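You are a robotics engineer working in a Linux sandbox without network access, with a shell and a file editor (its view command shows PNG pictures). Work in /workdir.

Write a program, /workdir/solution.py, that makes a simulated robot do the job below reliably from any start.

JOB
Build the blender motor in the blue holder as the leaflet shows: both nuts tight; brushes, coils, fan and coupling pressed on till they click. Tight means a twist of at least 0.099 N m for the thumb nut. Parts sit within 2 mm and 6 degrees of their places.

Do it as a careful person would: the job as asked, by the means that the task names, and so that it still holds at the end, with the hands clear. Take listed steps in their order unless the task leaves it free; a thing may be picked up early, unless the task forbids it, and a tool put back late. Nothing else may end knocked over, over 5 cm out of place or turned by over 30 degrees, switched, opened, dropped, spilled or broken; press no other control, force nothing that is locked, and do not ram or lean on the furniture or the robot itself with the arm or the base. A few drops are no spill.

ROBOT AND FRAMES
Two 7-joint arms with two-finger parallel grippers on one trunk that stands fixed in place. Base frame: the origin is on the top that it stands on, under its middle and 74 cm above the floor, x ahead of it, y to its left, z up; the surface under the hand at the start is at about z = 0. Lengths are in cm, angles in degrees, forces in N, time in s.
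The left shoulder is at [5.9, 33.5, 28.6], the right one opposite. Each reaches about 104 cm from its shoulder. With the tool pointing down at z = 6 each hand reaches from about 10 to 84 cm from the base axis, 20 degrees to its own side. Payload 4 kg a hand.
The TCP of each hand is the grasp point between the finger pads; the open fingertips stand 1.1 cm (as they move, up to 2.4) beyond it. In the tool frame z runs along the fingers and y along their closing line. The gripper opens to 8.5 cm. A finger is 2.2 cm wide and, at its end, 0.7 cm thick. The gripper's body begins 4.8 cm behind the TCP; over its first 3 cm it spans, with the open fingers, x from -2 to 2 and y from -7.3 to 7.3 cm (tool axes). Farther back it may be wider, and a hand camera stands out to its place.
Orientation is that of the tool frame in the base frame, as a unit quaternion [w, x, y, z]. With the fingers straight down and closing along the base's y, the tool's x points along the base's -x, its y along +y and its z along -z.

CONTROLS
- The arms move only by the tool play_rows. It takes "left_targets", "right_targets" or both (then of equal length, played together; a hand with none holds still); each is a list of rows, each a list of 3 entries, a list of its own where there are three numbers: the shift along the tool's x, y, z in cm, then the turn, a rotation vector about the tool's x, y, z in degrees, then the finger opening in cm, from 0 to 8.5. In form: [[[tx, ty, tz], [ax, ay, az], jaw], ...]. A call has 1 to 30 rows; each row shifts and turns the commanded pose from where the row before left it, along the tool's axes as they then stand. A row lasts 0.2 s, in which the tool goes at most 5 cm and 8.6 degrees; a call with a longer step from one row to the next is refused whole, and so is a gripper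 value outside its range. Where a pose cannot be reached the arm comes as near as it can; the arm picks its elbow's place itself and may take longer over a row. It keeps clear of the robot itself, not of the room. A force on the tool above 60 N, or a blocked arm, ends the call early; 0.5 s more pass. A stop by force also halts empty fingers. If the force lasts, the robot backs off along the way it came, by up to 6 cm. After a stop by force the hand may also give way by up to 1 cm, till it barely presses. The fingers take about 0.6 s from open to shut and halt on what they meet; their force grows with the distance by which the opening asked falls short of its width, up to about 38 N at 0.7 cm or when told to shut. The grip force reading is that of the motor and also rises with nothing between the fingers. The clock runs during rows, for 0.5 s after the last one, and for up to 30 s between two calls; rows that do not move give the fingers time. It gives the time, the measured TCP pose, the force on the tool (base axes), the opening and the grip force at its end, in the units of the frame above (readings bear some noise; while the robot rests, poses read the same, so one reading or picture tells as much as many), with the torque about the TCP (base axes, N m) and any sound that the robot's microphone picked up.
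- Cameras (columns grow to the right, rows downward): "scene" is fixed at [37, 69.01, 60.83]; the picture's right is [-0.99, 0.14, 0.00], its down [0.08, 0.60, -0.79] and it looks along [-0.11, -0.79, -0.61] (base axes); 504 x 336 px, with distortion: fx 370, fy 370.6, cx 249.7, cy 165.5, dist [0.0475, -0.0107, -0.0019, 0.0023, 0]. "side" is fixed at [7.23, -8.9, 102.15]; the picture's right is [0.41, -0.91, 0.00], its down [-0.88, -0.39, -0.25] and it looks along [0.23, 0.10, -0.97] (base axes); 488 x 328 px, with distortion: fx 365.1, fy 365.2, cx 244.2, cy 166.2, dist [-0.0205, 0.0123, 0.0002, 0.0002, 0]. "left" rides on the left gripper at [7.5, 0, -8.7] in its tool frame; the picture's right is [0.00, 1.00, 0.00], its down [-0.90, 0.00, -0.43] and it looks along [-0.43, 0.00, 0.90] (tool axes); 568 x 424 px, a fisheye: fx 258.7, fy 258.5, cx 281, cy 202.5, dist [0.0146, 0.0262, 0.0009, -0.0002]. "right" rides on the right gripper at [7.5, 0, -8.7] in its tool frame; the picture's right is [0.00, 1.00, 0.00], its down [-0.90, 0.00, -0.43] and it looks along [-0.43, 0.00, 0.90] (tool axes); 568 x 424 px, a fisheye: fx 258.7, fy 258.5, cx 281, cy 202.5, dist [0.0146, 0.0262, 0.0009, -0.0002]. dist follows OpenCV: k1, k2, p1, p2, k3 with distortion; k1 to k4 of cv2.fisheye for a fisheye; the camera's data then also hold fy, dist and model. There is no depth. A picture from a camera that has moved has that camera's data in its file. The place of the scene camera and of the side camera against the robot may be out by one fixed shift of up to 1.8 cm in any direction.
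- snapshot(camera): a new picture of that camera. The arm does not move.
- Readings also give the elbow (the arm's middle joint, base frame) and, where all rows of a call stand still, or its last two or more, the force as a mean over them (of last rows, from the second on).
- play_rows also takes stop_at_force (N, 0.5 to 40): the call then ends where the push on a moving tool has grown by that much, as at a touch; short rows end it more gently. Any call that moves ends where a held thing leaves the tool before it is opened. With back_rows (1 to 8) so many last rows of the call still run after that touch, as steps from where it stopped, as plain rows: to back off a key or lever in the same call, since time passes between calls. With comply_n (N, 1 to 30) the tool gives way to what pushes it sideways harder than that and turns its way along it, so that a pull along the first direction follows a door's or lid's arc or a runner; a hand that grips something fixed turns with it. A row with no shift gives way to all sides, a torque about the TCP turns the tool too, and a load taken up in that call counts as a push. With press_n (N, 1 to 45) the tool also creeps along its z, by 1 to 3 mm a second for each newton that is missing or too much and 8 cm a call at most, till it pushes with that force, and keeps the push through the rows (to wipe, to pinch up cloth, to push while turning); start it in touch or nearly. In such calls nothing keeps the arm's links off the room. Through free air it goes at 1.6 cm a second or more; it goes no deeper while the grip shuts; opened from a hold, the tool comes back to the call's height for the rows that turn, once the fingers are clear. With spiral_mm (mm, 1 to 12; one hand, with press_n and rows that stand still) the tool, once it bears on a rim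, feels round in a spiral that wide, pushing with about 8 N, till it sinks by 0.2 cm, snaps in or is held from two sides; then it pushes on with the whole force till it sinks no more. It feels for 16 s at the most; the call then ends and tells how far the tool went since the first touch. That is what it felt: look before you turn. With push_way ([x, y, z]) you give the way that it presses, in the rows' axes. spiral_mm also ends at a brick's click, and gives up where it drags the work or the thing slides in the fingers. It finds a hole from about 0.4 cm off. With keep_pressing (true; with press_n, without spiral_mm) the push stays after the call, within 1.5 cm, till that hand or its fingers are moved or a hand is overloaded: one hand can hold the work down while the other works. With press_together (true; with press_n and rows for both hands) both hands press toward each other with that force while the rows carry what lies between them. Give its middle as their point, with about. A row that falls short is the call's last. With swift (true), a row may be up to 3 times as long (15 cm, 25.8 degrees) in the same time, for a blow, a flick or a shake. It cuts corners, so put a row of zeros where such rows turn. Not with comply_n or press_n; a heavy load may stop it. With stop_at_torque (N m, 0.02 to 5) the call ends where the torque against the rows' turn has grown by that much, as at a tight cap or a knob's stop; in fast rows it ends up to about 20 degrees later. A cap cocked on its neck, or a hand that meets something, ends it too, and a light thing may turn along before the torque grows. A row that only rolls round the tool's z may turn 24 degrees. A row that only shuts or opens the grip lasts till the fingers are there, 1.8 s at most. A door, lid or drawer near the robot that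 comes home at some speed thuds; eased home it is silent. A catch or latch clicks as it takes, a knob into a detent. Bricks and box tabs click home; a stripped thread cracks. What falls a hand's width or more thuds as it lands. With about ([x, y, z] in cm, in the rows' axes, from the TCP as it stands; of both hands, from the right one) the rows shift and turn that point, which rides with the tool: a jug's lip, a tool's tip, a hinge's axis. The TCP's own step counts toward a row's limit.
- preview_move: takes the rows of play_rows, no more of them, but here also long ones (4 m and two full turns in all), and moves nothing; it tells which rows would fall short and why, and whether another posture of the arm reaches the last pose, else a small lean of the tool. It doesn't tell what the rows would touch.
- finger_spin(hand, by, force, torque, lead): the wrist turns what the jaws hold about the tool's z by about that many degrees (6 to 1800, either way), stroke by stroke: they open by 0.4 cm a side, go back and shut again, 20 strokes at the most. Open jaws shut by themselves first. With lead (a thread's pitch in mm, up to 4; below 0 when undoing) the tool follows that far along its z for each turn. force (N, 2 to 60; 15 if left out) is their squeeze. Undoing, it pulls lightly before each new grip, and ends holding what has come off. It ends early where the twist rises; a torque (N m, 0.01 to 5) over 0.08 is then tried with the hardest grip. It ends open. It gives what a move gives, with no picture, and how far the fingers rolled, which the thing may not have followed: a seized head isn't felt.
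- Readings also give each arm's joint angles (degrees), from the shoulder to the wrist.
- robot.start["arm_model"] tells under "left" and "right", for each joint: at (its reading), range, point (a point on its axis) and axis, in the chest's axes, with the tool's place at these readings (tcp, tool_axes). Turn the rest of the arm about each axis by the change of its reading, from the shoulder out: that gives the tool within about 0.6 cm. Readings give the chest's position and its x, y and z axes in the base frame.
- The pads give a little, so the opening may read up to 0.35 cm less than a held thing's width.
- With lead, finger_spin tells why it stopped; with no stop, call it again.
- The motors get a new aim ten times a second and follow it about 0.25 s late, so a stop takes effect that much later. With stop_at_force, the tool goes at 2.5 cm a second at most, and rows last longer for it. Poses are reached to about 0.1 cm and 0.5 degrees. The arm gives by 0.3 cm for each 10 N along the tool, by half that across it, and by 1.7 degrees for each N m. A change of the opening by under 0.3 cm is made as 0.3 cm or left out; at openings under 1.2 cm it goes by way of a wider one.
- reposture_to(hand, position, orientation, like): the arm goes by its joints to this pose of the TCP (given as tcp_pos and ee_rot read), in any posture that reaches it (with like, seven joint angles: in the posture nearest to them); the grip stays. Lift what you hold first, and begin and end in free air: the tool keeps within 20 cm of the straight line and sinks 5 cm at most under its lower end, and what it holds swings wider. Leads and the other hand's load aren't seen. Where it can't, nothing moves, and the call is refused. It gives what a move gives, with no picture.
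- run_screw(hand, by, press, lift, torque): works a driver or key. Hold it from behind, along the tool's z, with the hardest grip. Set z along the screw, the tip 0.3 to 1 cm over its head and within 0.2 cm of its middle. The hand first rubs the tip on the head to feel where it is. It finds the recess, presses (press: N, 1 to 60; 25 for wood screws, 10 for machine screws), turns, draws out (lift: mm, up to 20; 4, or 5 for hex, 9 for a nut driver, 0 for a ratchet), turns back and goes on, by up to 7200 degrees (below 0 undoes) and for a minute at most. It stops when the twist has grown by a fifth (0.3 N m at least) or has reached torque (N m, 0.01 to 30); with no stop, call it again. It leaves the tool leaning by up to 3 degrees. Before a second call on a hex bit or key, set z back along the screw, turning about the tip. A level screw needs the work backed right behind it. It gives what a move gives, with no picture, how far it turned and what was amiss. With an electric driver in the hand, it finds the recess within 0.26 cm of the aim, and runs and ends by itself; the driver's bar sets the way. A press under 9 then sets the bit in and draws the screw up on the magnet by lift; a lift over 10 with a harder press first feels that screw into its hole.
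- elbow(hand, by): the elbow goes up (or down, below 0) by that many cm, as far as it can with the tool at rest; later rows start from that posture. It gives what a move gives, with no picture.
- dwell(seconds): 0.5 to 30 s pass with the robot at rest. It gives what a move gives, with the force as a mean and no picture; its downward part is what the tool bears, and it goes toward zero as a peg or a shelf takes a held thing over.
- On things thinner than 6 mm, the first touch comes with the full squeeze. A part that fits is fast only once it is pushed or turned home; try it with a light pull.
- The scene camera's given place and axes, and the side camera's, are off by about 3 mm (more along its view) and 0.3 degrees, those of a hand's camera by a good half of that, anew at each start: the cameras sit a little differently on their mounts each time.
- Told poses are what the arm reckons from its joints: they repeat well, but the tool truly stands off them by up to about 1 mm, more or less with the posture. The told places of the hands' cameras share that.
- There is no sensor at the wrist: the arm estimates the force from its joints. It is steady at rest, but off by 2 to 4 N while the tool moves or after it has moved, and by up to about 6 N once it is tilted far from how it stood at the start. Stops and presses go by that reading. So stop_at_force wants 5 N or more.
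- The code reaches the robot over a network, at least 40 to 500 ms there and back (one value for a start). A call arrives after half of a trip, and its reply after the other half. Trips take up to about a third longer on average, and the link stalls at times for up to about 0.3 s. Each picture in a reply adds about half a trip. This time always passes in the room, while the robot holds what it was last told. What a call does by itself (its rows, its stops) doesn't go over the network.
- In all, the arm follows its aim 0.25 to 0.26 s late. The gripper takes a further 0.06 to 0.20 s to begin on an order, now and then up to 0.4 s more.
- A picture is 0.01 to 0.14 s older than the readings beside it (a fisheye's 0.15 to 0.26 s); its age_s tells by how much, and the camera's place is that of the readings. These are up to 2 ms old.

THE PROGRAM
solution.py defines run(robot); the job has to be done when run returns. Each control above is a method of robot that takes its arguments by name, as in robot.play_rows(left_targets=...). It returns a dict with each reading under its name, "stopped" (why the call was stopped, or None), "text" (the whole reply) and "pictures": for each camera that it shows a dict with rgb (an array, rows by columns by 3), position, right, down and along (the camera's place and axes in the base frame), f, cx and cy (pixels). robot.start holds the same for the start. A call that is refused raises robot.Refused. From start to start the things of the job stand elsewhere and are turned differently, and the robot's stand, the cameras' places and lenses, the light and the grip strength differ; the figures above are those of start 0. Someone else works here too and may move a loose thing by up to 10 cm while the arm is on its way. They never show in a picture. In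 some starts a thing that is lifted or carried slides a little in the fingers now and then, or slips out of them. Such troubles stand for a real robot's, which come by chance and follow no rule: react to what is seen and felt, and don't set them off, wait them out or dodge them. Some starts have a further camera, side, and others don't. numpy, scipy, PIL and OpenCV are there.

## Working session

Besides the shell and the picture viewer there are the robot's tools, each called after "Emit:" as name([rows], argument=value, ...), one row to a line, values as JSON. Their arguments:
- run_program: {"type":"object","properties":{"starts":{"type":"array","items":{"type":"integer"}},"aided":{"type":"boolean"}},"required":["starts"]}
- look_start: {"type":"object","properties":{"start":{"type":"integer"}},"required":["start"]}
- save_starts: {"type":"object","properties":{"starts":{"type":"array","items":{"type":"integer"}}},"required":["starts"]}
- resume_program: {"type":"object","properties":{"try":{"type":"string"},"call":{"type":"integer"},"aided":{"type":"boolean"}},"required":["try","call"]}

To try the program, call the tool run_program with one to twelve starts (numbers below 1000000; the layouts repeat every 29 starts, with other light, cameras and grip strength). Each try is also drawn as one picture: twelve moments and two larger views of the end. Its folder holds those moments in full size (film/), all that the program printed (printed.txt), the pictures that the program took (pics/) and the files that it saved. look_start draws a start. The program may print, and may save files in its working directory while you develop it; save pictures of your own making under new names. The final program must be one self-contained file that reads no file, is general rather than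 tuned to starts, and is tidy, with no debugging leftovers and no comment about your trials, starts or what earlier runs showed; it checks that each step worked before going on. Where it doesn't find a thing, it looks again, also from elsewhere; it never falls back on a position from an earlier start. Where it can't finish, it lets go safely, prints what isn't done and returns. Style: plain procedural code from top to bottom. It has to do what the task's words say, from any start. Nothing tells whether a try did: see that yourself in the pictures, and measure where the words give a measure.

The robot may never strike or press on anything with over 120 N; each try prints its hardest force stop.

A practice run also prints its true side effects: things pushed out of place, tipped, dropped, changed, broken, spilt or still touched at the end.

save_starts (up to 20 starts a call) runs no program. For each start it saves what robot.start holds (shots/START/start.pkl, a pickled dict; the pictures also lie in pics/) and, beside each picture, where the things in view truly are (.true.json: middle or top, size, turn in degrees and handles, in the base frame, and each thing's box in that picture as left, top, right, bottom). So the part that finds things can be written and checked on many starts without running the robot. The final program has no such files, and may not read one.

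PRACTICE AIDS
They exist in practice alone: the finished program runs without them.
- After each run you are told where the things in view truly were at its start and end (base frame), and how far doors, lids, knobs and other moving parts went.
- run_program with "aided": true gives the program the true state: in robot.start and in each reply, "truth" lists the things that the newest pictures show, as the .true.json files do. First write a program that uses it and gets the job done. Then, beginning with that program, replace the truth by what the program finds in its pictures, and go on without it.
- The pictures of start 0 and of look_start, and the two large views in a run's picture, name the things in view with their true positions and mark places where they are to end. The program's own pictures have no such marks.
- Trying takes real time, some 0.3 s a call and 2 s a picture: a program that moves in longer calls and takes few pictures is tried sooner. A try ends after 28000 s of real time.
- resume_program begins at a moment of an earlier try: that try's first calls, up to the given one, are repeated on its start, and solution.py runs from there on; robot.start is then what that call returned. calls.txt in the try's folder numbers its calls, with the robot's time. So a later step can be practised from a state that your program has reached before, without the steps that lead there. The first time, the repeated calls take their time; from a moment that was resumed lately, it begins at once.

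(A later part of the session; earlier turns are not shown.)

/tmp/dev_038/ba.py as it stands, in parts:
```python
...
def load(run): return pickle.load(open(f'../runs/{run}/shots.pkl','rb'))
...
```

View /tmp/v.png

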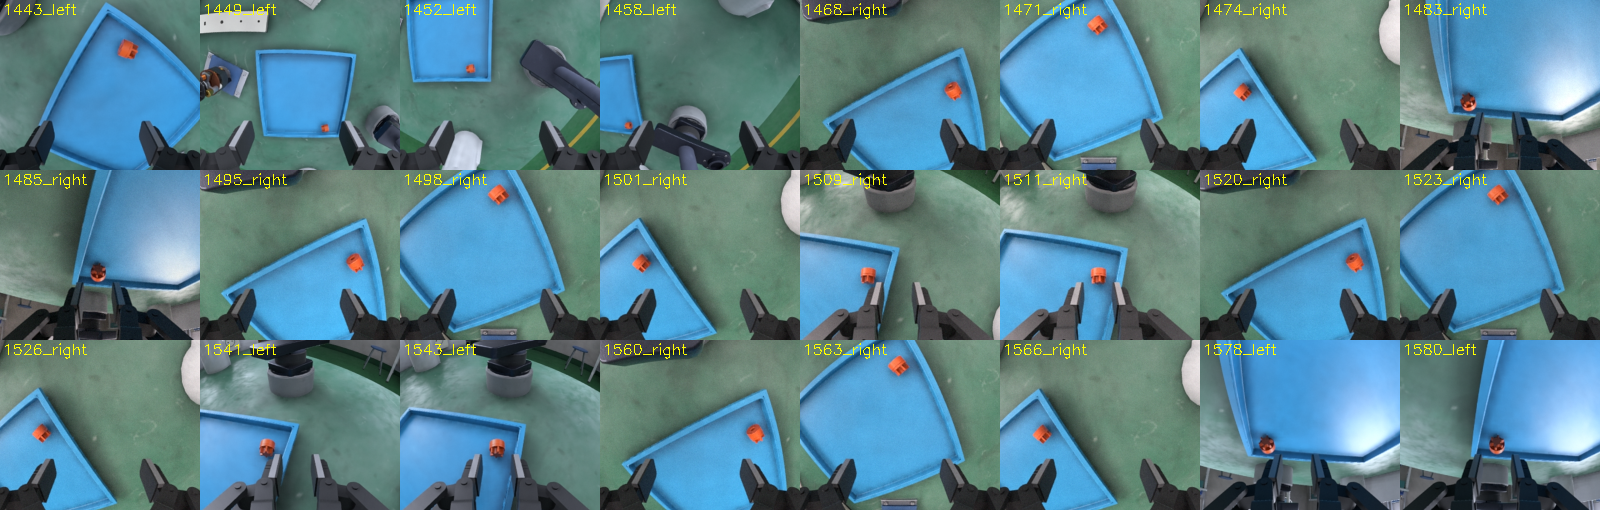

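```bash
cd /workdir/runs; python3 - <<'E'
import glob,json,cv2,numpy as np
F=sorted(glob.glob('052_start442/pics/*.png'),key=lambda f:int(f.split('/')[-1].split('_')[0]))
pick=[f for f in F if any(k in f for k in ('/1449_','/1626_','/1639_','/1613_'))]+[F[4],F[5]]
A=[]
for f in pick:
    d=json.load(open(f[:-4]+'.json')); a=cv2.imread(f)
    def P(p):
        v=np.array(p)-d['position']; c=np.array([v@d['right'],v@d['down'],v@d['along']]); th=np.arctan2(np.hypot(*c[:2]),c[2]); th*=1+0.0146*th**2+0.0262*th**4
        return tuple(int(x) for x in np.array([d['cx'],d['cy']])+d['f']*th*c[:2]/np.hypot(*c[:2]))
    for t in np.linspace(-1,1,21):
        for p in ([20.5+11.5*t,4+10.95,1.6],[20.5+11.5*t,4-10.95,1.6],[20.5+11.5,4+10.95*t,1.6],[20.5-11.5,4+10.95*t,1.6]): cv2.circle(a,P(p),1,(0,255,255),-1)
    cv2.circle(a,P([14.8,10.1,1.4]),2,(255,255,255),-1)
    cv2.putText(a,f.split('/')[-1][:-4],(2,14),0,0.5,(0,255,255),1); A.append(a)
cv2.imwrite('/tmp/v.png',np.vstack([np.hstack(A[i:i+3]) for i in range(0,len(A),3)]))
E
```

```text
(no output)
```

View /tmp/v.png

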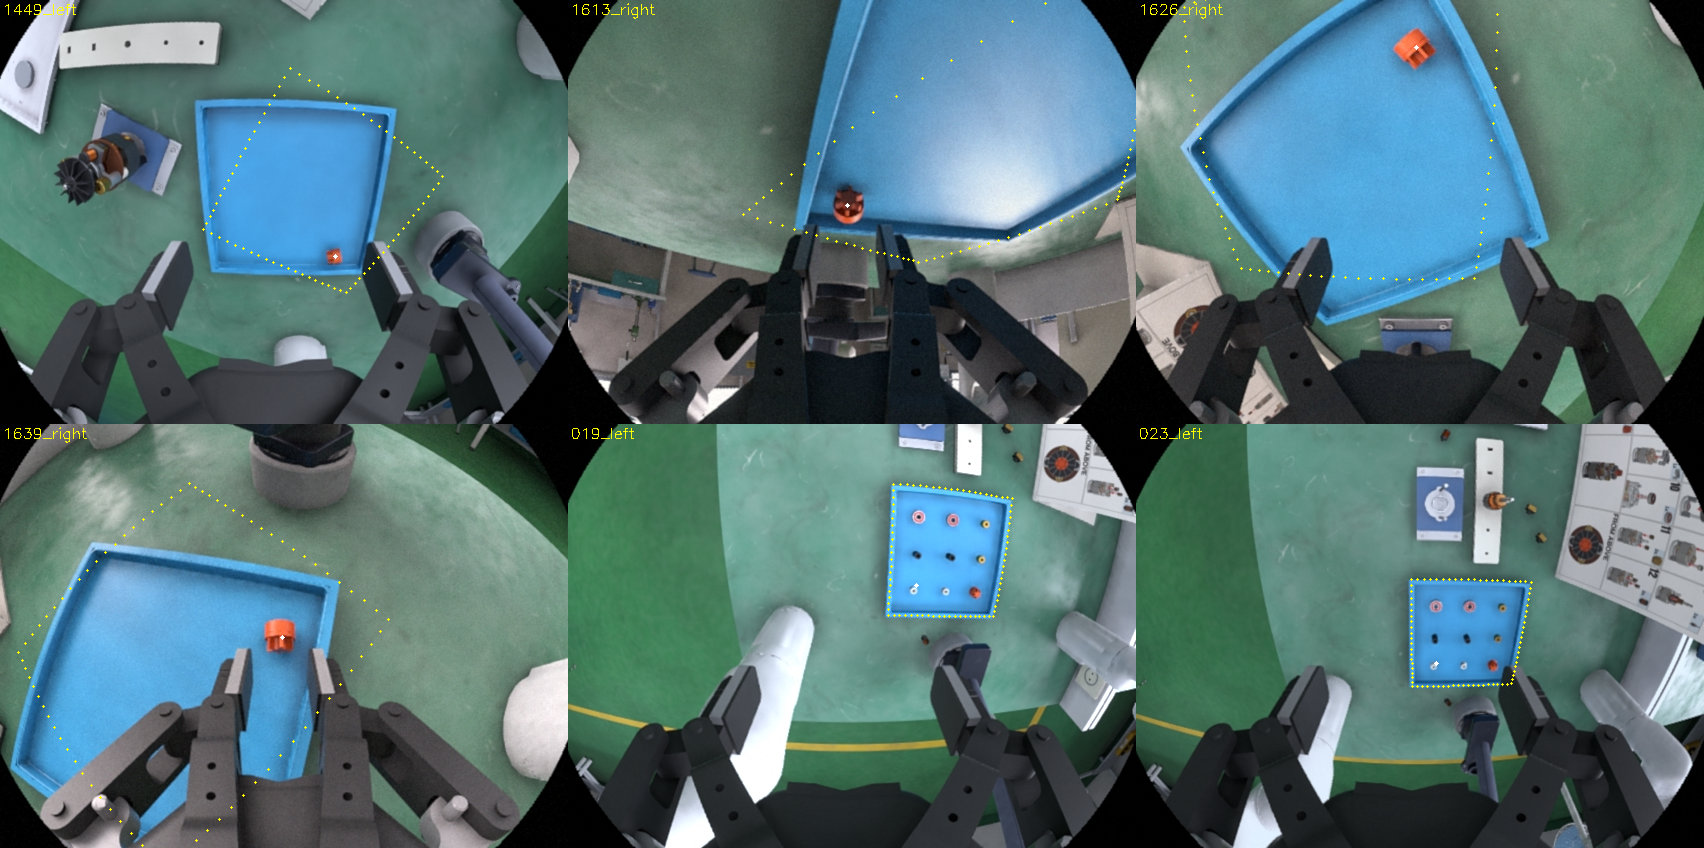

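```bash
cd /workdir/dev; wc -l m*.py; cat m9_job.py; cat m8_look.py
```

```text
    97 m1_geom.py
   121 m2_shapes.py
   140 m3_parts.py
   119 m4_fit.py
   344 m5_arm.py
   353 m6_find.py
   219 m7_grasp.py
   187 m8_look.py
   419 m9_job.py
  1999 total
# ---------------------------------------------------------------- handling parts

# Where round its aim a hole is felt for: along the fingers' faces, and across them.
PROBES = [(0, 0), (0.11, 0), (-0.11, 0), (0.05, 0.1), (-0.05, -0.1), (-0.05, 0.1), (0.05, -0.1),
          (0.18, 0.1), (-0.18, -0.1), (-0.18, 0.1), (0.18, -0.1), (0, 0.2), (0, -0.2)]
PRESSES = (12, 18, 24, 30, 35, 40, 45)      # N, with which a part is pressed in turn till it clicks
STROKE = 70         # how far the fingers turn a nut at a time; the shaft leaves room for no more
TWIST = 0.13        # N m, which a nut must bear to count as tight


def check_grip(hand, view):
    """Follows the held part if the view shows that it has slid down in the fingers or, being broad, has turned between them."""
    part = world['held'][hand]
    shape, pose, grip = part['shape'], part['pose'], view['tool'] @ shift(z=fingertips(part['width']) - 0.5)
    lower, quality = fit(shape, pose, [view], [0.03, 0.03, 0.3, 1, 1, 0.3], standing(), 14)
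    drop = (pose - lower)[2, 3]
    pixels = project(view, apply(lower, shape['middle'])) - project(view, middle(part))
    log('slid?', (lower - pose)[:3, 3], pixels, quality)  #dbg
    log_grip(hand, view, pose, quality)  #dbg
    if quality > SURE and drop > 0.1 and np.linalg.norm(pixels) > 1.6:
        part['pose'] = shift(z=-drop) @ pose
    if part['kind'] in BROAD:
        trials = [fit(shape, grip @ turn(Y, tilt) @ inverse(grip) @ pose, [view], [0.25, 0.03, 0.25, 0.3, 4, 0.3], standing(), 12,
                      grip[:3, :3]) for tilt in range(-36, 37, 12)]
        turned, match = max(trials, key=lambda trial: trial[1])
        leaning = np.linalg.norm(turned[:3, 2] - pose[:3, 2]) * 2 * shape['half'][2] > 0.14
        if match > max(SURE, quality + (0 if leaning else 0.1)):
            part['pose'] = turned
            log('turned', part['kind'], (turned - pose)[:3, 3], rotation_between(pose, turned), quality, match)  #dbg
    part['in hand'] = inverse(view['tool']) @ part['pose']
    if angle(part['pose'][:3, 2], pose[:3, 2]) > 8:
        raise Trouble('the %s has turned in the fingers' % part['kind'])


def jammed(part):
    """Whether a part is the plate, and hangs tilted on the studs."""
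    off_axis = np.linalg.norm((middle(part) - middle(world['holder']))[:2])
    return part['kind'] == 'plate' and off_axis < 1.5 and angle(part['pose'][:3, 2], Z) > 5


def take(part, plan):
    """Picks a part up."""
    hand, (width, wide), hold = plan['hand'], plan['widths'], plan['twin'] @ plan['hold']
    set_jaw(hand, wide)
    travel(hand, approach(part['pose'] @ hold))
    glide(hand, part['pose'] @ hold @ shift(z=1.5 - BACK_OFF))
    views = two_views(hand)
    if not refit(part, views, usual_slack(part)):
        forget(part)
        raise Trouble('the %s is not where it was' % part['kind'])
    if mistaken(part, views):
        raise Trouble('the %s lies otherwise than it seemed' % part['kind'])
    if not all_in_place(views, part):
        raise Trouble('something near the %s has moved' % part['kind'])
    glide(hand, part['pose'] @ hold @ shift(z=-3))
    # The force reading may stop the hand once in free air.
    reached = any(glide(hand, part['pose'] @ hold, stop_at_force=7) for _ in range(2))
    if reached:
        refit(part, views + [look(hand)], np.array(usual_slack(part)) / 2, 4)
        set_jaw(hand, 0)
    if not (reached and width - 0.5 < opening(hand) < width + 0.2):
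        part['misses'] = part.get('misses', 0) + (opening(hand) < 0.2)
        set_jaw(hand, wide)
        draw_back(hand, -tool(hand)[:3, 2], BACK_OFF)
        forget(part)
        if part['misses'] == 2:
            # The fingers keep closing on nothing here, so what was seen is something else.
            world['inspected'].append(middle(world['lost'].pop()))
        raise Trouble('the fingers did not get hold of the %s' % part['kind'])
    # The closing fingers square the part up and centre it between them.
    off_aim = (inverse(tool(hand)) @ part['pose'] @ hold)[:3, 3] * [1, 0, 1]
    part['in hand'] = frame(off_aim) @ inverse(plan['hold'])
    part.update(width=width, wide=wide, clicked=False, pushes=0, misses=0, tries=0)
    world['held'][hand], world['clicks'] = part, 0
    if jammed(part):
        centre, up = frame(middle(part)), part['pose'][:3, 2]
        level = centre @ turn(unit(np.cross(up, Z)), angle(up, Z)) @ inverse(centre)
        glide(hand, shift(z=STUD * np.linalg.norm(up[:2])) @ level @ world['aim'][hand], 0.2)
    draw_back(hand, Z, 1.5)


def bring(hand, goal, host=None, short=0.0):
    """Lowers the held part to a goal, or to so much short of it. If the goal lies in a host, it follows where that is seen."""
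    part, origin = world['held'][hand], host or {'pose': frame()}
    place, part['goal'] = inverse(origin['pose']) @ goal, goal

    def tool_at(height, aside=0 * Z):
        return frame(aside + height * Z) @ origin['pose'] @ place @ inverse(part['in hand'])

    # The mouth is the height over the goal at which the part is still just clear of everything.
    mouth = 0.4 + next((height for height in np.arange(12, 0, -0.2)
                        if clearance({**part, 'pose': shift(z=height) @ goal}, standing(), 0.2) < 0.15), 0)
    tolerance, rim = max(0.15, (mouth - short - 0.6) / 4) if host else 0.8, 0
    # A brush comes in from the outside, so that it does not land on the commutator.
    outward = 0.4 * unit((goal - origin['pose'])[:3, 3] * [1, 1, 0]) * (host is not None and part['kind'] == 'brush')
    travel(hand, [tool_at(max(mouth + 2, 14 - goal[2, 3]) if host else 4, outward), tool_at(0)])
    for count in (1, 3, len(PROBES)):
        glide(hand, tool_at(mouth + 0.9, outward))
        views = two_views(hand)
        check_grip(hand, views[-1])
        if host and not refit(host, views, [0.15, 0.15, 0, 0, 0, 0.5]):
            raise Trouble('the %s is not where it was' % host['kind'])
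        glide(hand, tool_at(mouth, outward), stop_at_force=6)
        for along, athwart in PROBES[:count]:
            aside = along * np.cross(tool(hand)[:3, 1], Z) + athwart * tool(hand)[:3, 1]
            if aside.any() or outward.any():
                glide(hand, tool_at(mouth, aside), stop_at_force=6)
            glide(hand, tool_at(short, aside), 0.5, stop_at_force=5)
            if host and part['kind'] == 'coupling':
                # It binds as soon as it meets the shaft, so only a push shows whether it is going on.
                press(hand, PRESSES[:2])
            left = (part['pose'] - origin['pose'] @ place)[2, 3] - short
            log_truth(part)  #dbg
            log('left', (part['pose'] - origin['pose'] @ place)[:3, 3] - short * Z, 'mouth', mouth, along, athwart)  #dbg
            # It is in if it got to the goal, or nearly there and clearly deeper than where it was stopped before.
            rim = max(rim, left)
            if left < tolerance or left < min(tolerance + 0.1, rim - 0.28):
                return
            glide(hand, tool_at(mouth, aside), 1.0)
    raise Trouble('the %s did not go in' % part['kind'])


def press(hand, forces):
    """Presses straight down with one force after the other, till something clicks, and eases off.

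    The arm gives way to the side under the load. That is made up for as the force grows, and undone in the end.
    """
    start, made_up = world['aim'][hand], np.zeros((2, 3))
    for force in forces:
        if not world['clicks']:
            now = tool(hand)
            back = np.array([((start - now)[:3, 3] * [1, 1, 0]) @ now[:3, :3], rotation_between(now, start)])
            play(hand, [back] + still(5), press_n=force, push_way=(-now[2, :3]).tolist())
            made_up += back
            if world['held'][hand]: log_truth(world['held'][hand])  #dbg
    play(hand, [-made_up / 2] * 2 + still(4), press_n=4, push_way=(-start[2, :3]).tolist())
    world['aim'][hand] = tool(hand)


def let_go(hand, expected, rise=0.0):
    """Opens the fingers, draws back and sees where the part has come to rest. Its height is known but for the rise."""
    part, world['held'][hand] = world['held'][hand], None
    log_truth(part)  #dbg
    set_jaw(hand, part['wide'] - 0.1)
    part['pose'] = expected
    draw_back(hand, -tool(hand)[:3, 2], 4)
    see_again(hand, part, rise)


def see_again(hand, part, rise):
    """Looks where a part has come to rest, unless a click has told that."""
    part['clicked'] = part['kind'] in CLICKING and world['clicks'] > 0
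    if not part['clicked']:
        views = two_views(hand)
        if not refit(part, views, [0.08, 0.08, rise, 0, 0, 3] if rise else usual_slack(part)):
            forget(part)
        all_in_place(views, part)
    log_truth(part)  #dbg


def set_down(hand, goal):
    """Leaves the held part on the mat, or the rotor in its stand."""
    part = world['held'][hand]
    in_stand = part['kind'] == 'rotor' and goal[2, 2] > 0.9
    bring(hand, goal, world['stand'] if in_stand else None, 0.04)
    let_go(hand, goal if in_stand else shift(z=-lowest({**part, 'pose': goal})) @ goal)


def put_aside(hand):
    """Sets down what a hand is left holding: upright if that can be done, else lying, else on what is right under it."""
    part = world['held'][hand]
    hold, widths = inverse(part['in hand']), (part['width'], part['wide'])
    attitudes = ATTITUDES[part['kind']][part['tries'] // 2:]
    part['tries'] += 1
    draw_back(hand, Z, 1.5)
    for attitude in attitudes:
        places = np.array(upright_places(part) if attitude[2, 2] > 0.9 else free_places(part, attitude)).reshape(-1, 1, 4, 4)
        places, _ = reachable((places @ twins(part['kind'])).reshape(-1, 4, 4), hold, 65)
        for drop in DROPS + (1.1,):
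            _, goal, _ = best_stance(hand, shift(z=drop) @ places, [(hold, 1)], widths, standing(), np.inf)
            if goal is not None:
                return set_down(hand, goal)
    glide(hand, shift(z=-lowest(part)) @ world['aim'][hand], 1.0, stop_at_force=5)
    let_go(hand, part['pose'])


def reach_over(part, tips, width, sweep=0):
    """Takes a hand over a part in the motor, its fingertips to the handiest of some poses that count from the part's foot."""
    def tool_at(tip):
        return frame(part['pose'][:3, 3], world['holder']['pose'][:3, :3]) @ tip @ shift(z=fingertips(width)) @ DOWN

    def route(tip):
        return approach(tool_at(tip)) + [tool_at(tip) @ turn(Z, yaw) for yaw in (sweep, 0, -sweep)]

    hand, tip = min(product(HANDS, tips), key=lambda option: best_posture(option[0], route(option[1]))[0]
                    + 50 * (not hand_fits(tool_at(option[1]), (width, width), standing(part))))
    set_jaw(hand, width)
    travel(hand, route(tip))
    glide(hand, tool_at(tip) @ shift(z=-3.5))
    if not refit(part, two_views(hand), [0.1, 0.1, 0.1, 0, 0, 0]):
        forget(part)
        raise Trouble('the %s is not where it was' % part['kind'])
    if not glide(hand, tool_at(tip), stop_at_force=7):
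        draw_back(hand, Z, 4)
        raise Trouble('the fingers met something over the %s' % part['kind'])
    return hand


def push_home(part, other):
    """Presses a part home with the fingertips. If it is a brush, the other one may click with it."""
    over = shift(z=part['shape']['skin'][:, 2].max() + 0.4)
    if part['kind'] == 'brush':
        # The plate rocks under one brush alone. So there is a finger on each, and the one on this brush is a little lower.
        side = np.sign(apply(inverse(world['holder']['pose']), middle(part))[1])
        hand = reach_over(part, [over @ shift(y=-side * SLOT) @ turn(X, -side * 2.5) @ turn(Z, yaw) for yaw in (0, 180)], 3.1)
    else:
        width = 1.3 if part['kind'] in ('fan', 'bearing') else 0        # these have the shaft between the fingers
        hand = reach_over(part, [over @ turn(Z, yaw) for yaw in range(0, 360, 90)], width)
    world['clicks'] = 0
    press(hand, PRESSES if part['kind'] in CLICKING else (8,))
    part['pushes'] = part.get('pushes', 0) + 1
    if other is not None and world['clicks'] > 1:
        other['clicked'] = True
    draw_back(hand, Z, 3)
    see_again(hand, part, 0.2)


def drag(part, goal):
    """Drags a part that cannot be gripped under the fingertips: into its pocket if it lies on the rim, else to more room."""
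    plan = plan_drag(part, [(goal - part['pose'])[:3, 3] * [1, 1, 0]] if distance(part['pose'], goal) < 1.2 else ways_out(part))
    if plan:
        hand, pose, way = plan
        set_jaw(hand, 0)
        travel(hand, approach(pose))
        glide(hand, pose, stop_at_force=7)
        count, down = int(np.linalg.norm(way) / 0.3) + 1, (-pose[2, :3]).tolist()
        play(hand, still(5), press_n=6, push_way=down)
        log_truth(part)  #dbg
        play(hand, [(way @ pose[:3, :3] / count, (0, 0, 0))] * count + still(2), press_n=6, push_way=down)
        world['aim'][hand], part['pose'] = tool(hand), frame(way) @ part['pose']
        log_truth(part)  #dbg
        draw_back(hand, Z, 3)
        log_truth(part)  #dbg


def tighten(nut):
    """Screws a nut down till it has twice running borne the twist, and ends with a stroke as hard as the fingers can make it."""
    seat = (world['holder']['pose'] - nut['pose'])[2, 3] + 9.0
    hand = reach_over(nut, [shift(z=max(seat + 0.9, 0.4)) @ turn(Z, yaw) for yaw in (0, 180)], 2.1, STROKE / 2)
    middle_of_stroke, stops = world['aim'][hand], 0

    def stroke(torque):
        glide(hand, middle_of_stroke @ turn(Z, -STROKE / 2))
        reply = act('finger_spin', hand=hand, by=STROKE, force=38, torque=torque, lead=0.8)
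        log_truth(nut)  #dbg
        world['aim'][hand] = tool(hand)
        return 'twist' in str(reply['stopped'])

    for _ in range(45):
        stops = stops + 1 if stroke(TWIST) else 0
        if stops == 2:
            stroke(2 * TWIST)
            break
    nut['tight'], nut['pose'] = stops == 2, shift(z=seat) @ nut['pose']
    glide(hand, middle_of_stroke)
    draw_back(hand, Z, 3)
    see_again(hand, nut, 0.2)


# ---------------------------------------------------------------- the job

def shift_part(part):
    """Moves a part to where it is easier to take. Returns whether there is a way."""
    plan = plan_regrip(part)
    if plan:
        take(part, plan)
        set_down(plan['hand'], plan['goal'])
    return bool(plan)


def fit_part(part, place, short):
    """Takes an upright part to its place in the motor. Returns whether there is a way."""
    kind, holder = part['kind'], world['holder']
    above = shift(z=0 if kind in CLICKING else short)
    plan = plan_move(part, holder['pose'] @ above @ place @ twins(kind), [0], 33)
    if plan:
        hand, place = plan['hand'], inverse(holder['pose'] @ above) @ plan['goal']
        take(part, plan)
        bring(hand, holder['pose'] @ above @ place, holder, short - above[2, 3])
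        if kind in CLICKING and kind != 'brush':
            press(hand, PRESSES)
            log('pressed', (part['pose'] - holder['pose'] @ place)[:3, 3], world['clicks'])  #dbg
        seat, stays_up = holder['pose'] @ place, kind in CLICKING + ('nut',) and not world['clicks']
        let_go(hand, shift(z=stays_up * max((part['pose'] - seat)[2, 3], 0)) @ seat, 0.2)
    return bool(plan)


def in_the_way(part, *but):
    """The loose parts that lie on this part, or in the holder."""
    return [other for other in loose(part, *but) if np.linalg.norm((middle(other) - middle(world['holder']))[:2]) < 5
            or (separation(other, part) < 0.15 and middle(other)[2] > middle(part)[2])]


def occupant(kind, place):
    """The part of this kind that stands the right way round at a place in the motor or just over it, or None."""
    for part in standing():
        offset = inverse(world['holder']['pose'] @ place) @ part['pose']
        (x, y, z), square = offset[:3, 3], kind not in TWO_FOLD or abs(wrap(heading(offset[:3, 0]), 180)) < 16
        if part['kind'] == kind and square and offset[2, 2] > 0.94 and np.hypot(x, y) < 0.4 and -0.5 < z < 1.1:
            return part
    return None


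def fetch(kind, place, short, *but):
    """Does the next thing that brings a loose part of this kind nearer to a place in the motor."""
    if not any(part['kind'] == kind for part in loose(*but)):
        search_bench(kind)
    parts, goal = [part for part in loose(*but) if part['kind'] == kind], world['holder']['pose'] @ place
    if not parts:
        raise Stuck('no %s was found' % kind)
    part = min(parts, key=lambda part: distance(part['pose'], goal) - 100 * part['pose'][2, 2])
    if any(shift_part(other) for other in in_the_way(part, *but)):
        return
    if part['pose'][2, 2] > 0.94 and fit_part(part, place, short):
        return
    neighbours = sorted(loose(part, *but), key=lambda other: separation(other, part))
    if shift_part(part) or any(shift_part(other) for other in neighbours if separation(other, part) < 6):
        return
    drag(part, goal)
    forget(part)
    raise Trouble('there is no way to take the %s' % kind)


def seated(part, goal):
    """Whether a part has clicked, or else is down at its goal and has been tightened or pushed as its kind needs."""
    pushes = 2 if part['kind'] in CLICKING else int(part['kind'] == 'bearing')
    worked = part.get('tight') if part['kind'] == 'nut' else part.get('pushes', 0) >= pushes
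    return part.get('clicked') or (worked and (part['pose'] - goal)[2, 3] < 0.3)


def advance(kind, place, short):
    """Does the next thing that a step of the leaflet needs. Returns whether the step is done."""
    for hand in HANDS:
        if world['held'][hand] is not None:
            put_aside(hand)
    search_near()
    goal, part = world['holder']['pose'] @ place, occupant(kind, place)
    other = occupant(kind, turn(Z, 180) @ place) if kind == 'brush' else None
    if part is None:
        fetch(kind, place, short, other)
    elif seated(part, goal):
        part['pose'] = frame(goal[:3, 3], part['pose'][:3, :3])
        part['place'] = inverse(world['holder']['pose']) @ part['pose']
        return True
    elif kind == 'nut':
        tighten(part)
    elif kind == 'brush' and other is None:
        fetch(kind, turn(Z, 180) @ place, short, part)
    elif kind in CLICKING + ('bearing',) and part.get('pushes', 0) < 2:
        push_home(part, other)
    else:
        fetch(kind, place, short, other)
    return False


def build_step(kind, position, short):
    """Fits one part, and tries again if something goes wrong."""
    troubles = Counter()
    for _ in range(25):
        log('=== step', kind, _, 'call', CALLS[0]); save(kind, position)  #dbg
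        try:
            if advance(kind, shift(*position), short):
                return
        except (Trouble, world['robot'].Refused) as trouble:
            log('TROUBLE', trouble)  #dbg
            world['failed'].append(world['errand'])
            troubles[str(trouble)] += 1
            if troubles[str(trouble)] == 6:
                raise Stuck(trouble)
            print('Trying again, because %s.' % trouble)
    raise Stuck('the %s did not stay in its place' % kind)


def begin(robot):
    """Raises the hands and finds the things on the bench."""
    world.update(robot=robot, reading=robot.start, things=[new_thing('trunk', frame())], lost=[], inspected=[], hints=[],
                 failed=[], clicks=0, held=dict.fromkeys(HANDS), jaw=dict.fromkeys(HANDS, 8.5))
    world['aim'] = {hand: tool(hand) for hand in HANDS}
    world['mount'] = {hand: inverse(tool(hand)) @ camera_pose(robot.start['pictures'][hand]) for hand in HANDS}
    for hand in HANDS:
        glide(hand, raised(hand, tool(hand), 42), 4.0)
    views = survey(STATIONS[0])
    calibrate('left', views[:len(STATIONS[0])])
    calibrate('right', views[len(STATIONS[0]):])
    find_fixtures(views)
    search_near()
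    follow_up(views)
    if missing():
        follow_up(survey(STATIONS[1]))


def run(robot):
    steps, faults = list(STEPS), []
    try:
        begin(robot)
        while steps:
            build_step(*steps[0])
            steps.pop(0)
    except (Stuck, Trouble, robot.Refused) as reason:
        faults = [str(reason)] + ['the %s is not fitted' % kind for kind, _, _ in steps]
    for hand in HANDS:
        while world['held'][hand] is not None and world['held'][hand]['tries'] < 12:
            with suppress(Trouble, robot.Refused):
                put_aside(hand)
        with suppress(Trouble, robot.Refused):
            park(hand)
    faults += ['the %s did not click' % part['kind'] for part in world['things']
               if 'place' in part and part['kind'] in CLICKING and not part.get('clicked')]
    print('Not done: ' + '; '.join(faults) if faults else 'The motor is built.')
# ---------------------------------------------------------------- looking for things

# Two sets of stations from which to survey the bench: ahead, aside, height, and the tool's tilt and turn.
STATIONS = [[(20, 22, 36, 0, 0), (36, 14, 36, 0, 0), (54, 22, 36, 0, 0), (70, 14, 36, 25, 0)],
            [(20, 38, 34, 0, 90), (24, 12, 30, 0, 180), (44, 34, 32, 0, 90), (44, 4, 30, 0, 180),
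             (64, 30, 32, 15, 90), (72, 6, 30, 30, 0)]]


def survey(stations):
    """Views of the whole bench, first the left hand's and then the right hand's."""
    views = []
    for hand in HANDS:
        set_jaw(hand, 8.5)
        for ahead, aside, height, tilt, yaw in stations:
            with suppress(Trouble):
                travel(hand, [shift(ahead, aside * SIDE[hand], height) @ turn(Y, -tilt) @ turn(Z, 180 - yaw * SIDE[hand]) @ DOWN])
            views.append(look(hand))
    return views


def refit(thing, views, slack, reach=8):
    """Corrects a thing's pose if its edges show in the views. Returns whether they do."""
    pose, quality = fit(thing['shape'], thing['pose'], views, slack, standing(thing), reach)
    if quality < 0.52:
        farther, match = fit(thing['shape'], thing['pose'], views, 2.5 * np.array(slack), standing(thing), 2 * reach)
        log('   wider', thing['kind'], quality, match, (farther - pose)[:3, 3])  #dbg
        if match > max(quality + 0.08, 0.48):
            pose, quality = farther, match
    log('fit', thing['kind'], [v['id'] for v in views], pose[:3, 3], 'moved', (pose - thing['pose'])[:3, 3], rotation_between(thing['pose'], pose), 'q', quality)  #dbg
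    if not shows(thing, pose, quality, views):
        return False
    thing['pose'] = pose
    for part in world['things'] if thing['kind'] == 'holder' else ():
        if 'place' in part:
            part['pose'] = pose @ part['place']
    return True


def usual_slack(part):
    return [0.15, 0.15, 0, 0, 0, 4] if np.abs(part['pose'][2, :3]).max() > 0.999 else [0.15] * 3 + [3] * 3


def find_fixtures(views):
    """Finds the leaflet, the trays, the stand and the holder, and the parts that stand in them."""
    for kind in CONTENTS:
        pose, quality = find_fixture(kind, views)
        if quality < SEEN:
            views += survey(STATIONS[1])
            pose, quality = find_fixture(kind, views)
        if quality < 0.8 * SEEN:
            raise Stuck('the %s was not found' % kind)
        world[kind] = new_thing(kind, pose)
        world['things'].append(world[kind])
        if kind == 'leaflet':
            foot = pose @ inverse(LEANING)
            for view in views:
                view['unblocked'] = unblocked(view, [world[kind]])
            world['things'].append(new_thing('backdrop', frame(foot[:3, 3]) @ turn(Z, 90 * round(heading(foot[:3, 0]) / 90))))
    for kind, contents in CONTENTS.items():
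        for name, *place in contents:
            part = new_thing(name, world[kind]['pose'] @ shift(*place))
            world['things' if refit(part, views, [0.35, 0.35, 0, 0, 0, 2 * (name in TWO_FOLD)], 6) else 'lost'].append(part)


def vantage(spot, depths):
    """A hand, and three poses of it from which its camera sees a spot closely and from different sides."""
    options, things = [], standing()
    for hand, depth, yaw, tilt in product(HANDS, depths, range(0, 360, 30), (0, 20, -20, 35)):
        poses = [frame(spot) @ turn(Z, yaw) @ turn(Y, tilt) @ DOWN @ frame(-world['mount'][hand][:3, 3] - depth * np.array(way))
                 for way in ((-0.4, 0.5, 1), (0.15, 0, 1.1), (-0.4, -0.5, 1))]
        strain, joints = best_posture(hand, poses)
        options.append((strain + 0.4 * depth + 0.05 * abs(tilt), hand, poses, joints))
    best = 99, None, []
    for cost, hand, poses, joints in sorted(options, key=lambda option: option[0]):
        if cost >= best[0]:
            break
        cost += 4 * sum(hidden(spot[None] + 0.5 * Z, (pose @ world['mount'][hand])[:3, 3], things)[0] for pose in poses)
        if cost < best[0] and all(clearance(hand_at(pose, 8.5), things) > 1.2 and arm_clearance(hand, angles) > 1
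                                  for pose, angles in zip(poses, joints)):
            best = cost, hand, poses
    log('vantage', spot, best[:2])  #dbg
    return best[1:]


def views_of(spot, depths=(15, 20, 26, 33)):
    """Views of a spot from different sides, as far as a hand gets there."""
    (hand, poses), views = vantage(spot, depths), []
    for index in range(len(poses)):
        with suppress(Trouble):
            set_jaw(hand, 8.5)
            travel(hand, poses[index:])
            views.append(look(hand))
    for thing in standing():
        if thing['kind'] not in BULKY and 'place' not in thing and gap_to(thing, spot) < 3:
            refit(thing, views, [0.15, 0.15, 0, 0, 0, 0.5], 6)
    return views


def two_views(hand):
    """Views from a little to the side, if there is room, and from where the tool stands."""
    here, views = world['aim'][hand], []
    for back, side in product((0, 3, 6, 9), (4, -4)):
        behind, aside = here @ shift(z=-back), here @ shift(0, side, -back)
        if best_posture(hand, [here, aside])[0] < np.inf and line_is_clear(hand, behind, aside, 0.5, 0.5):
            way = [behind] if back else []
            for pose in way + [aside]:
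                glide(hand, pose)
            views.append(look(hand))
            for pose in way + [here]:
                glide(hand, pose)
            break
    return views + [look(hand)]


def all_in_place(views, *but):
    """Whether the loose parts that should show well in the views do. Those that don't are forgotten."""
    gone = []
    for part in loose(*but):
        skin = apply(part['pose'], part['shape']['skin'][::9])
        near = [view for view in views if distance(view['pose'], part['pose']) < 30 and in_picture(view, middle(part))
                and hidden(skin, view['pose'][:3, 3], standing(part) + view['hand']).mean() < 0.4]
        if near and not refit(part, near, usual_slack(part), 5):
            gone.append(part)
    for part in gone:
        forget(part)
    return not gone


def missing():
    """The kinds of which a part is not accounted for."""
    return list(Counter(step[0] for step in STEPS) - Counter(thing['kind'] for thing in world['things']))


def inspect(spot, views, guess=None):
    """Notes the missing part that close views show at a spot, if they show one; if it shows only faintly, as a hint."""
    log_inspect(missing(), spot, views)  #dbg
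    part = recognise(missing(), spot, views, guess) if views else None
    log('inspect', spot, part and (part['kind'], middle(part), part['pose'][2, :3], np.array(part['dbg'])))  #dbg
    if part is not None:
        world['things' if part['score'] > 0.52 else 'hints'].append(part)


def follow_up(views, centre=0 * Z, radius=np.inf):
    """Inspects the spots round a centre where the views show something like a missing part, but none twice."""
    for kind in missing() if views else ():
        for spot in [spot for spot in likely_spots(kind, views) if np.linalg.norm(spot - centre) < radius][:7]:
            if kind in missing() and all(np.linalg.norm((spot - other)[:2]) > 1.2 for other in world['inspected']):
                world['inspected'].append(spot)
                inspect(spot, views_of(spot))


def free_fall(part):
    """How far a part can come straight down before it meets something."""
    return next(drop for drop in np.arange(0, 150, 0.2)
                if clearance({**part, 'pose': shift(z=-drop) @ part['pose']}, standing(), 0.2) < 0.1)


def search_near():
    """Looks for each lost part where it was last seen or may have been caught on its way down, and then round there."""
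    searches = []
    while world['lost']:
        part = world['lost'].pop()
        spot = middle({**part, 'pose': part['goal']} if over_goal(part) else part)
        if not over_goal(part) and clearance(part, standing()) > 0.5:
            spot[2] = floor_height(spot, standing()) + 1
        if part['kind'] in missing():
            inspect(spot, views_of(spot), part)
        caught = middle(part) - free_fall(part) * Z
        if part['kind'] in missing() and part['kind'] in BROAD and caught[2] > spot[2] + 1.5:
            inspect(caught, views_of(caught))
        searches.append((part['kind'], spot))
    for kind, spot in searches:
        if kind in missing():
            follow_up(views_of(spot, (28, 33)), spot, 16)


def search_bench(kind):
    """Looks all over the bench for a missing part: first at new spots only, then at all. Failing that, takes up the best hint."""
    for inspected in (world['inspected'], []):
        world.update(inspected=inspected, hints=[])
        for stations in STATIONS:
            follow_up(survey(stations))
            if kind not in missing():
                return
    world['things'] += sorted([part for part in world['hints'] if part['kind'] == kind], key=lambda part: part['score'])[-1:]
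```

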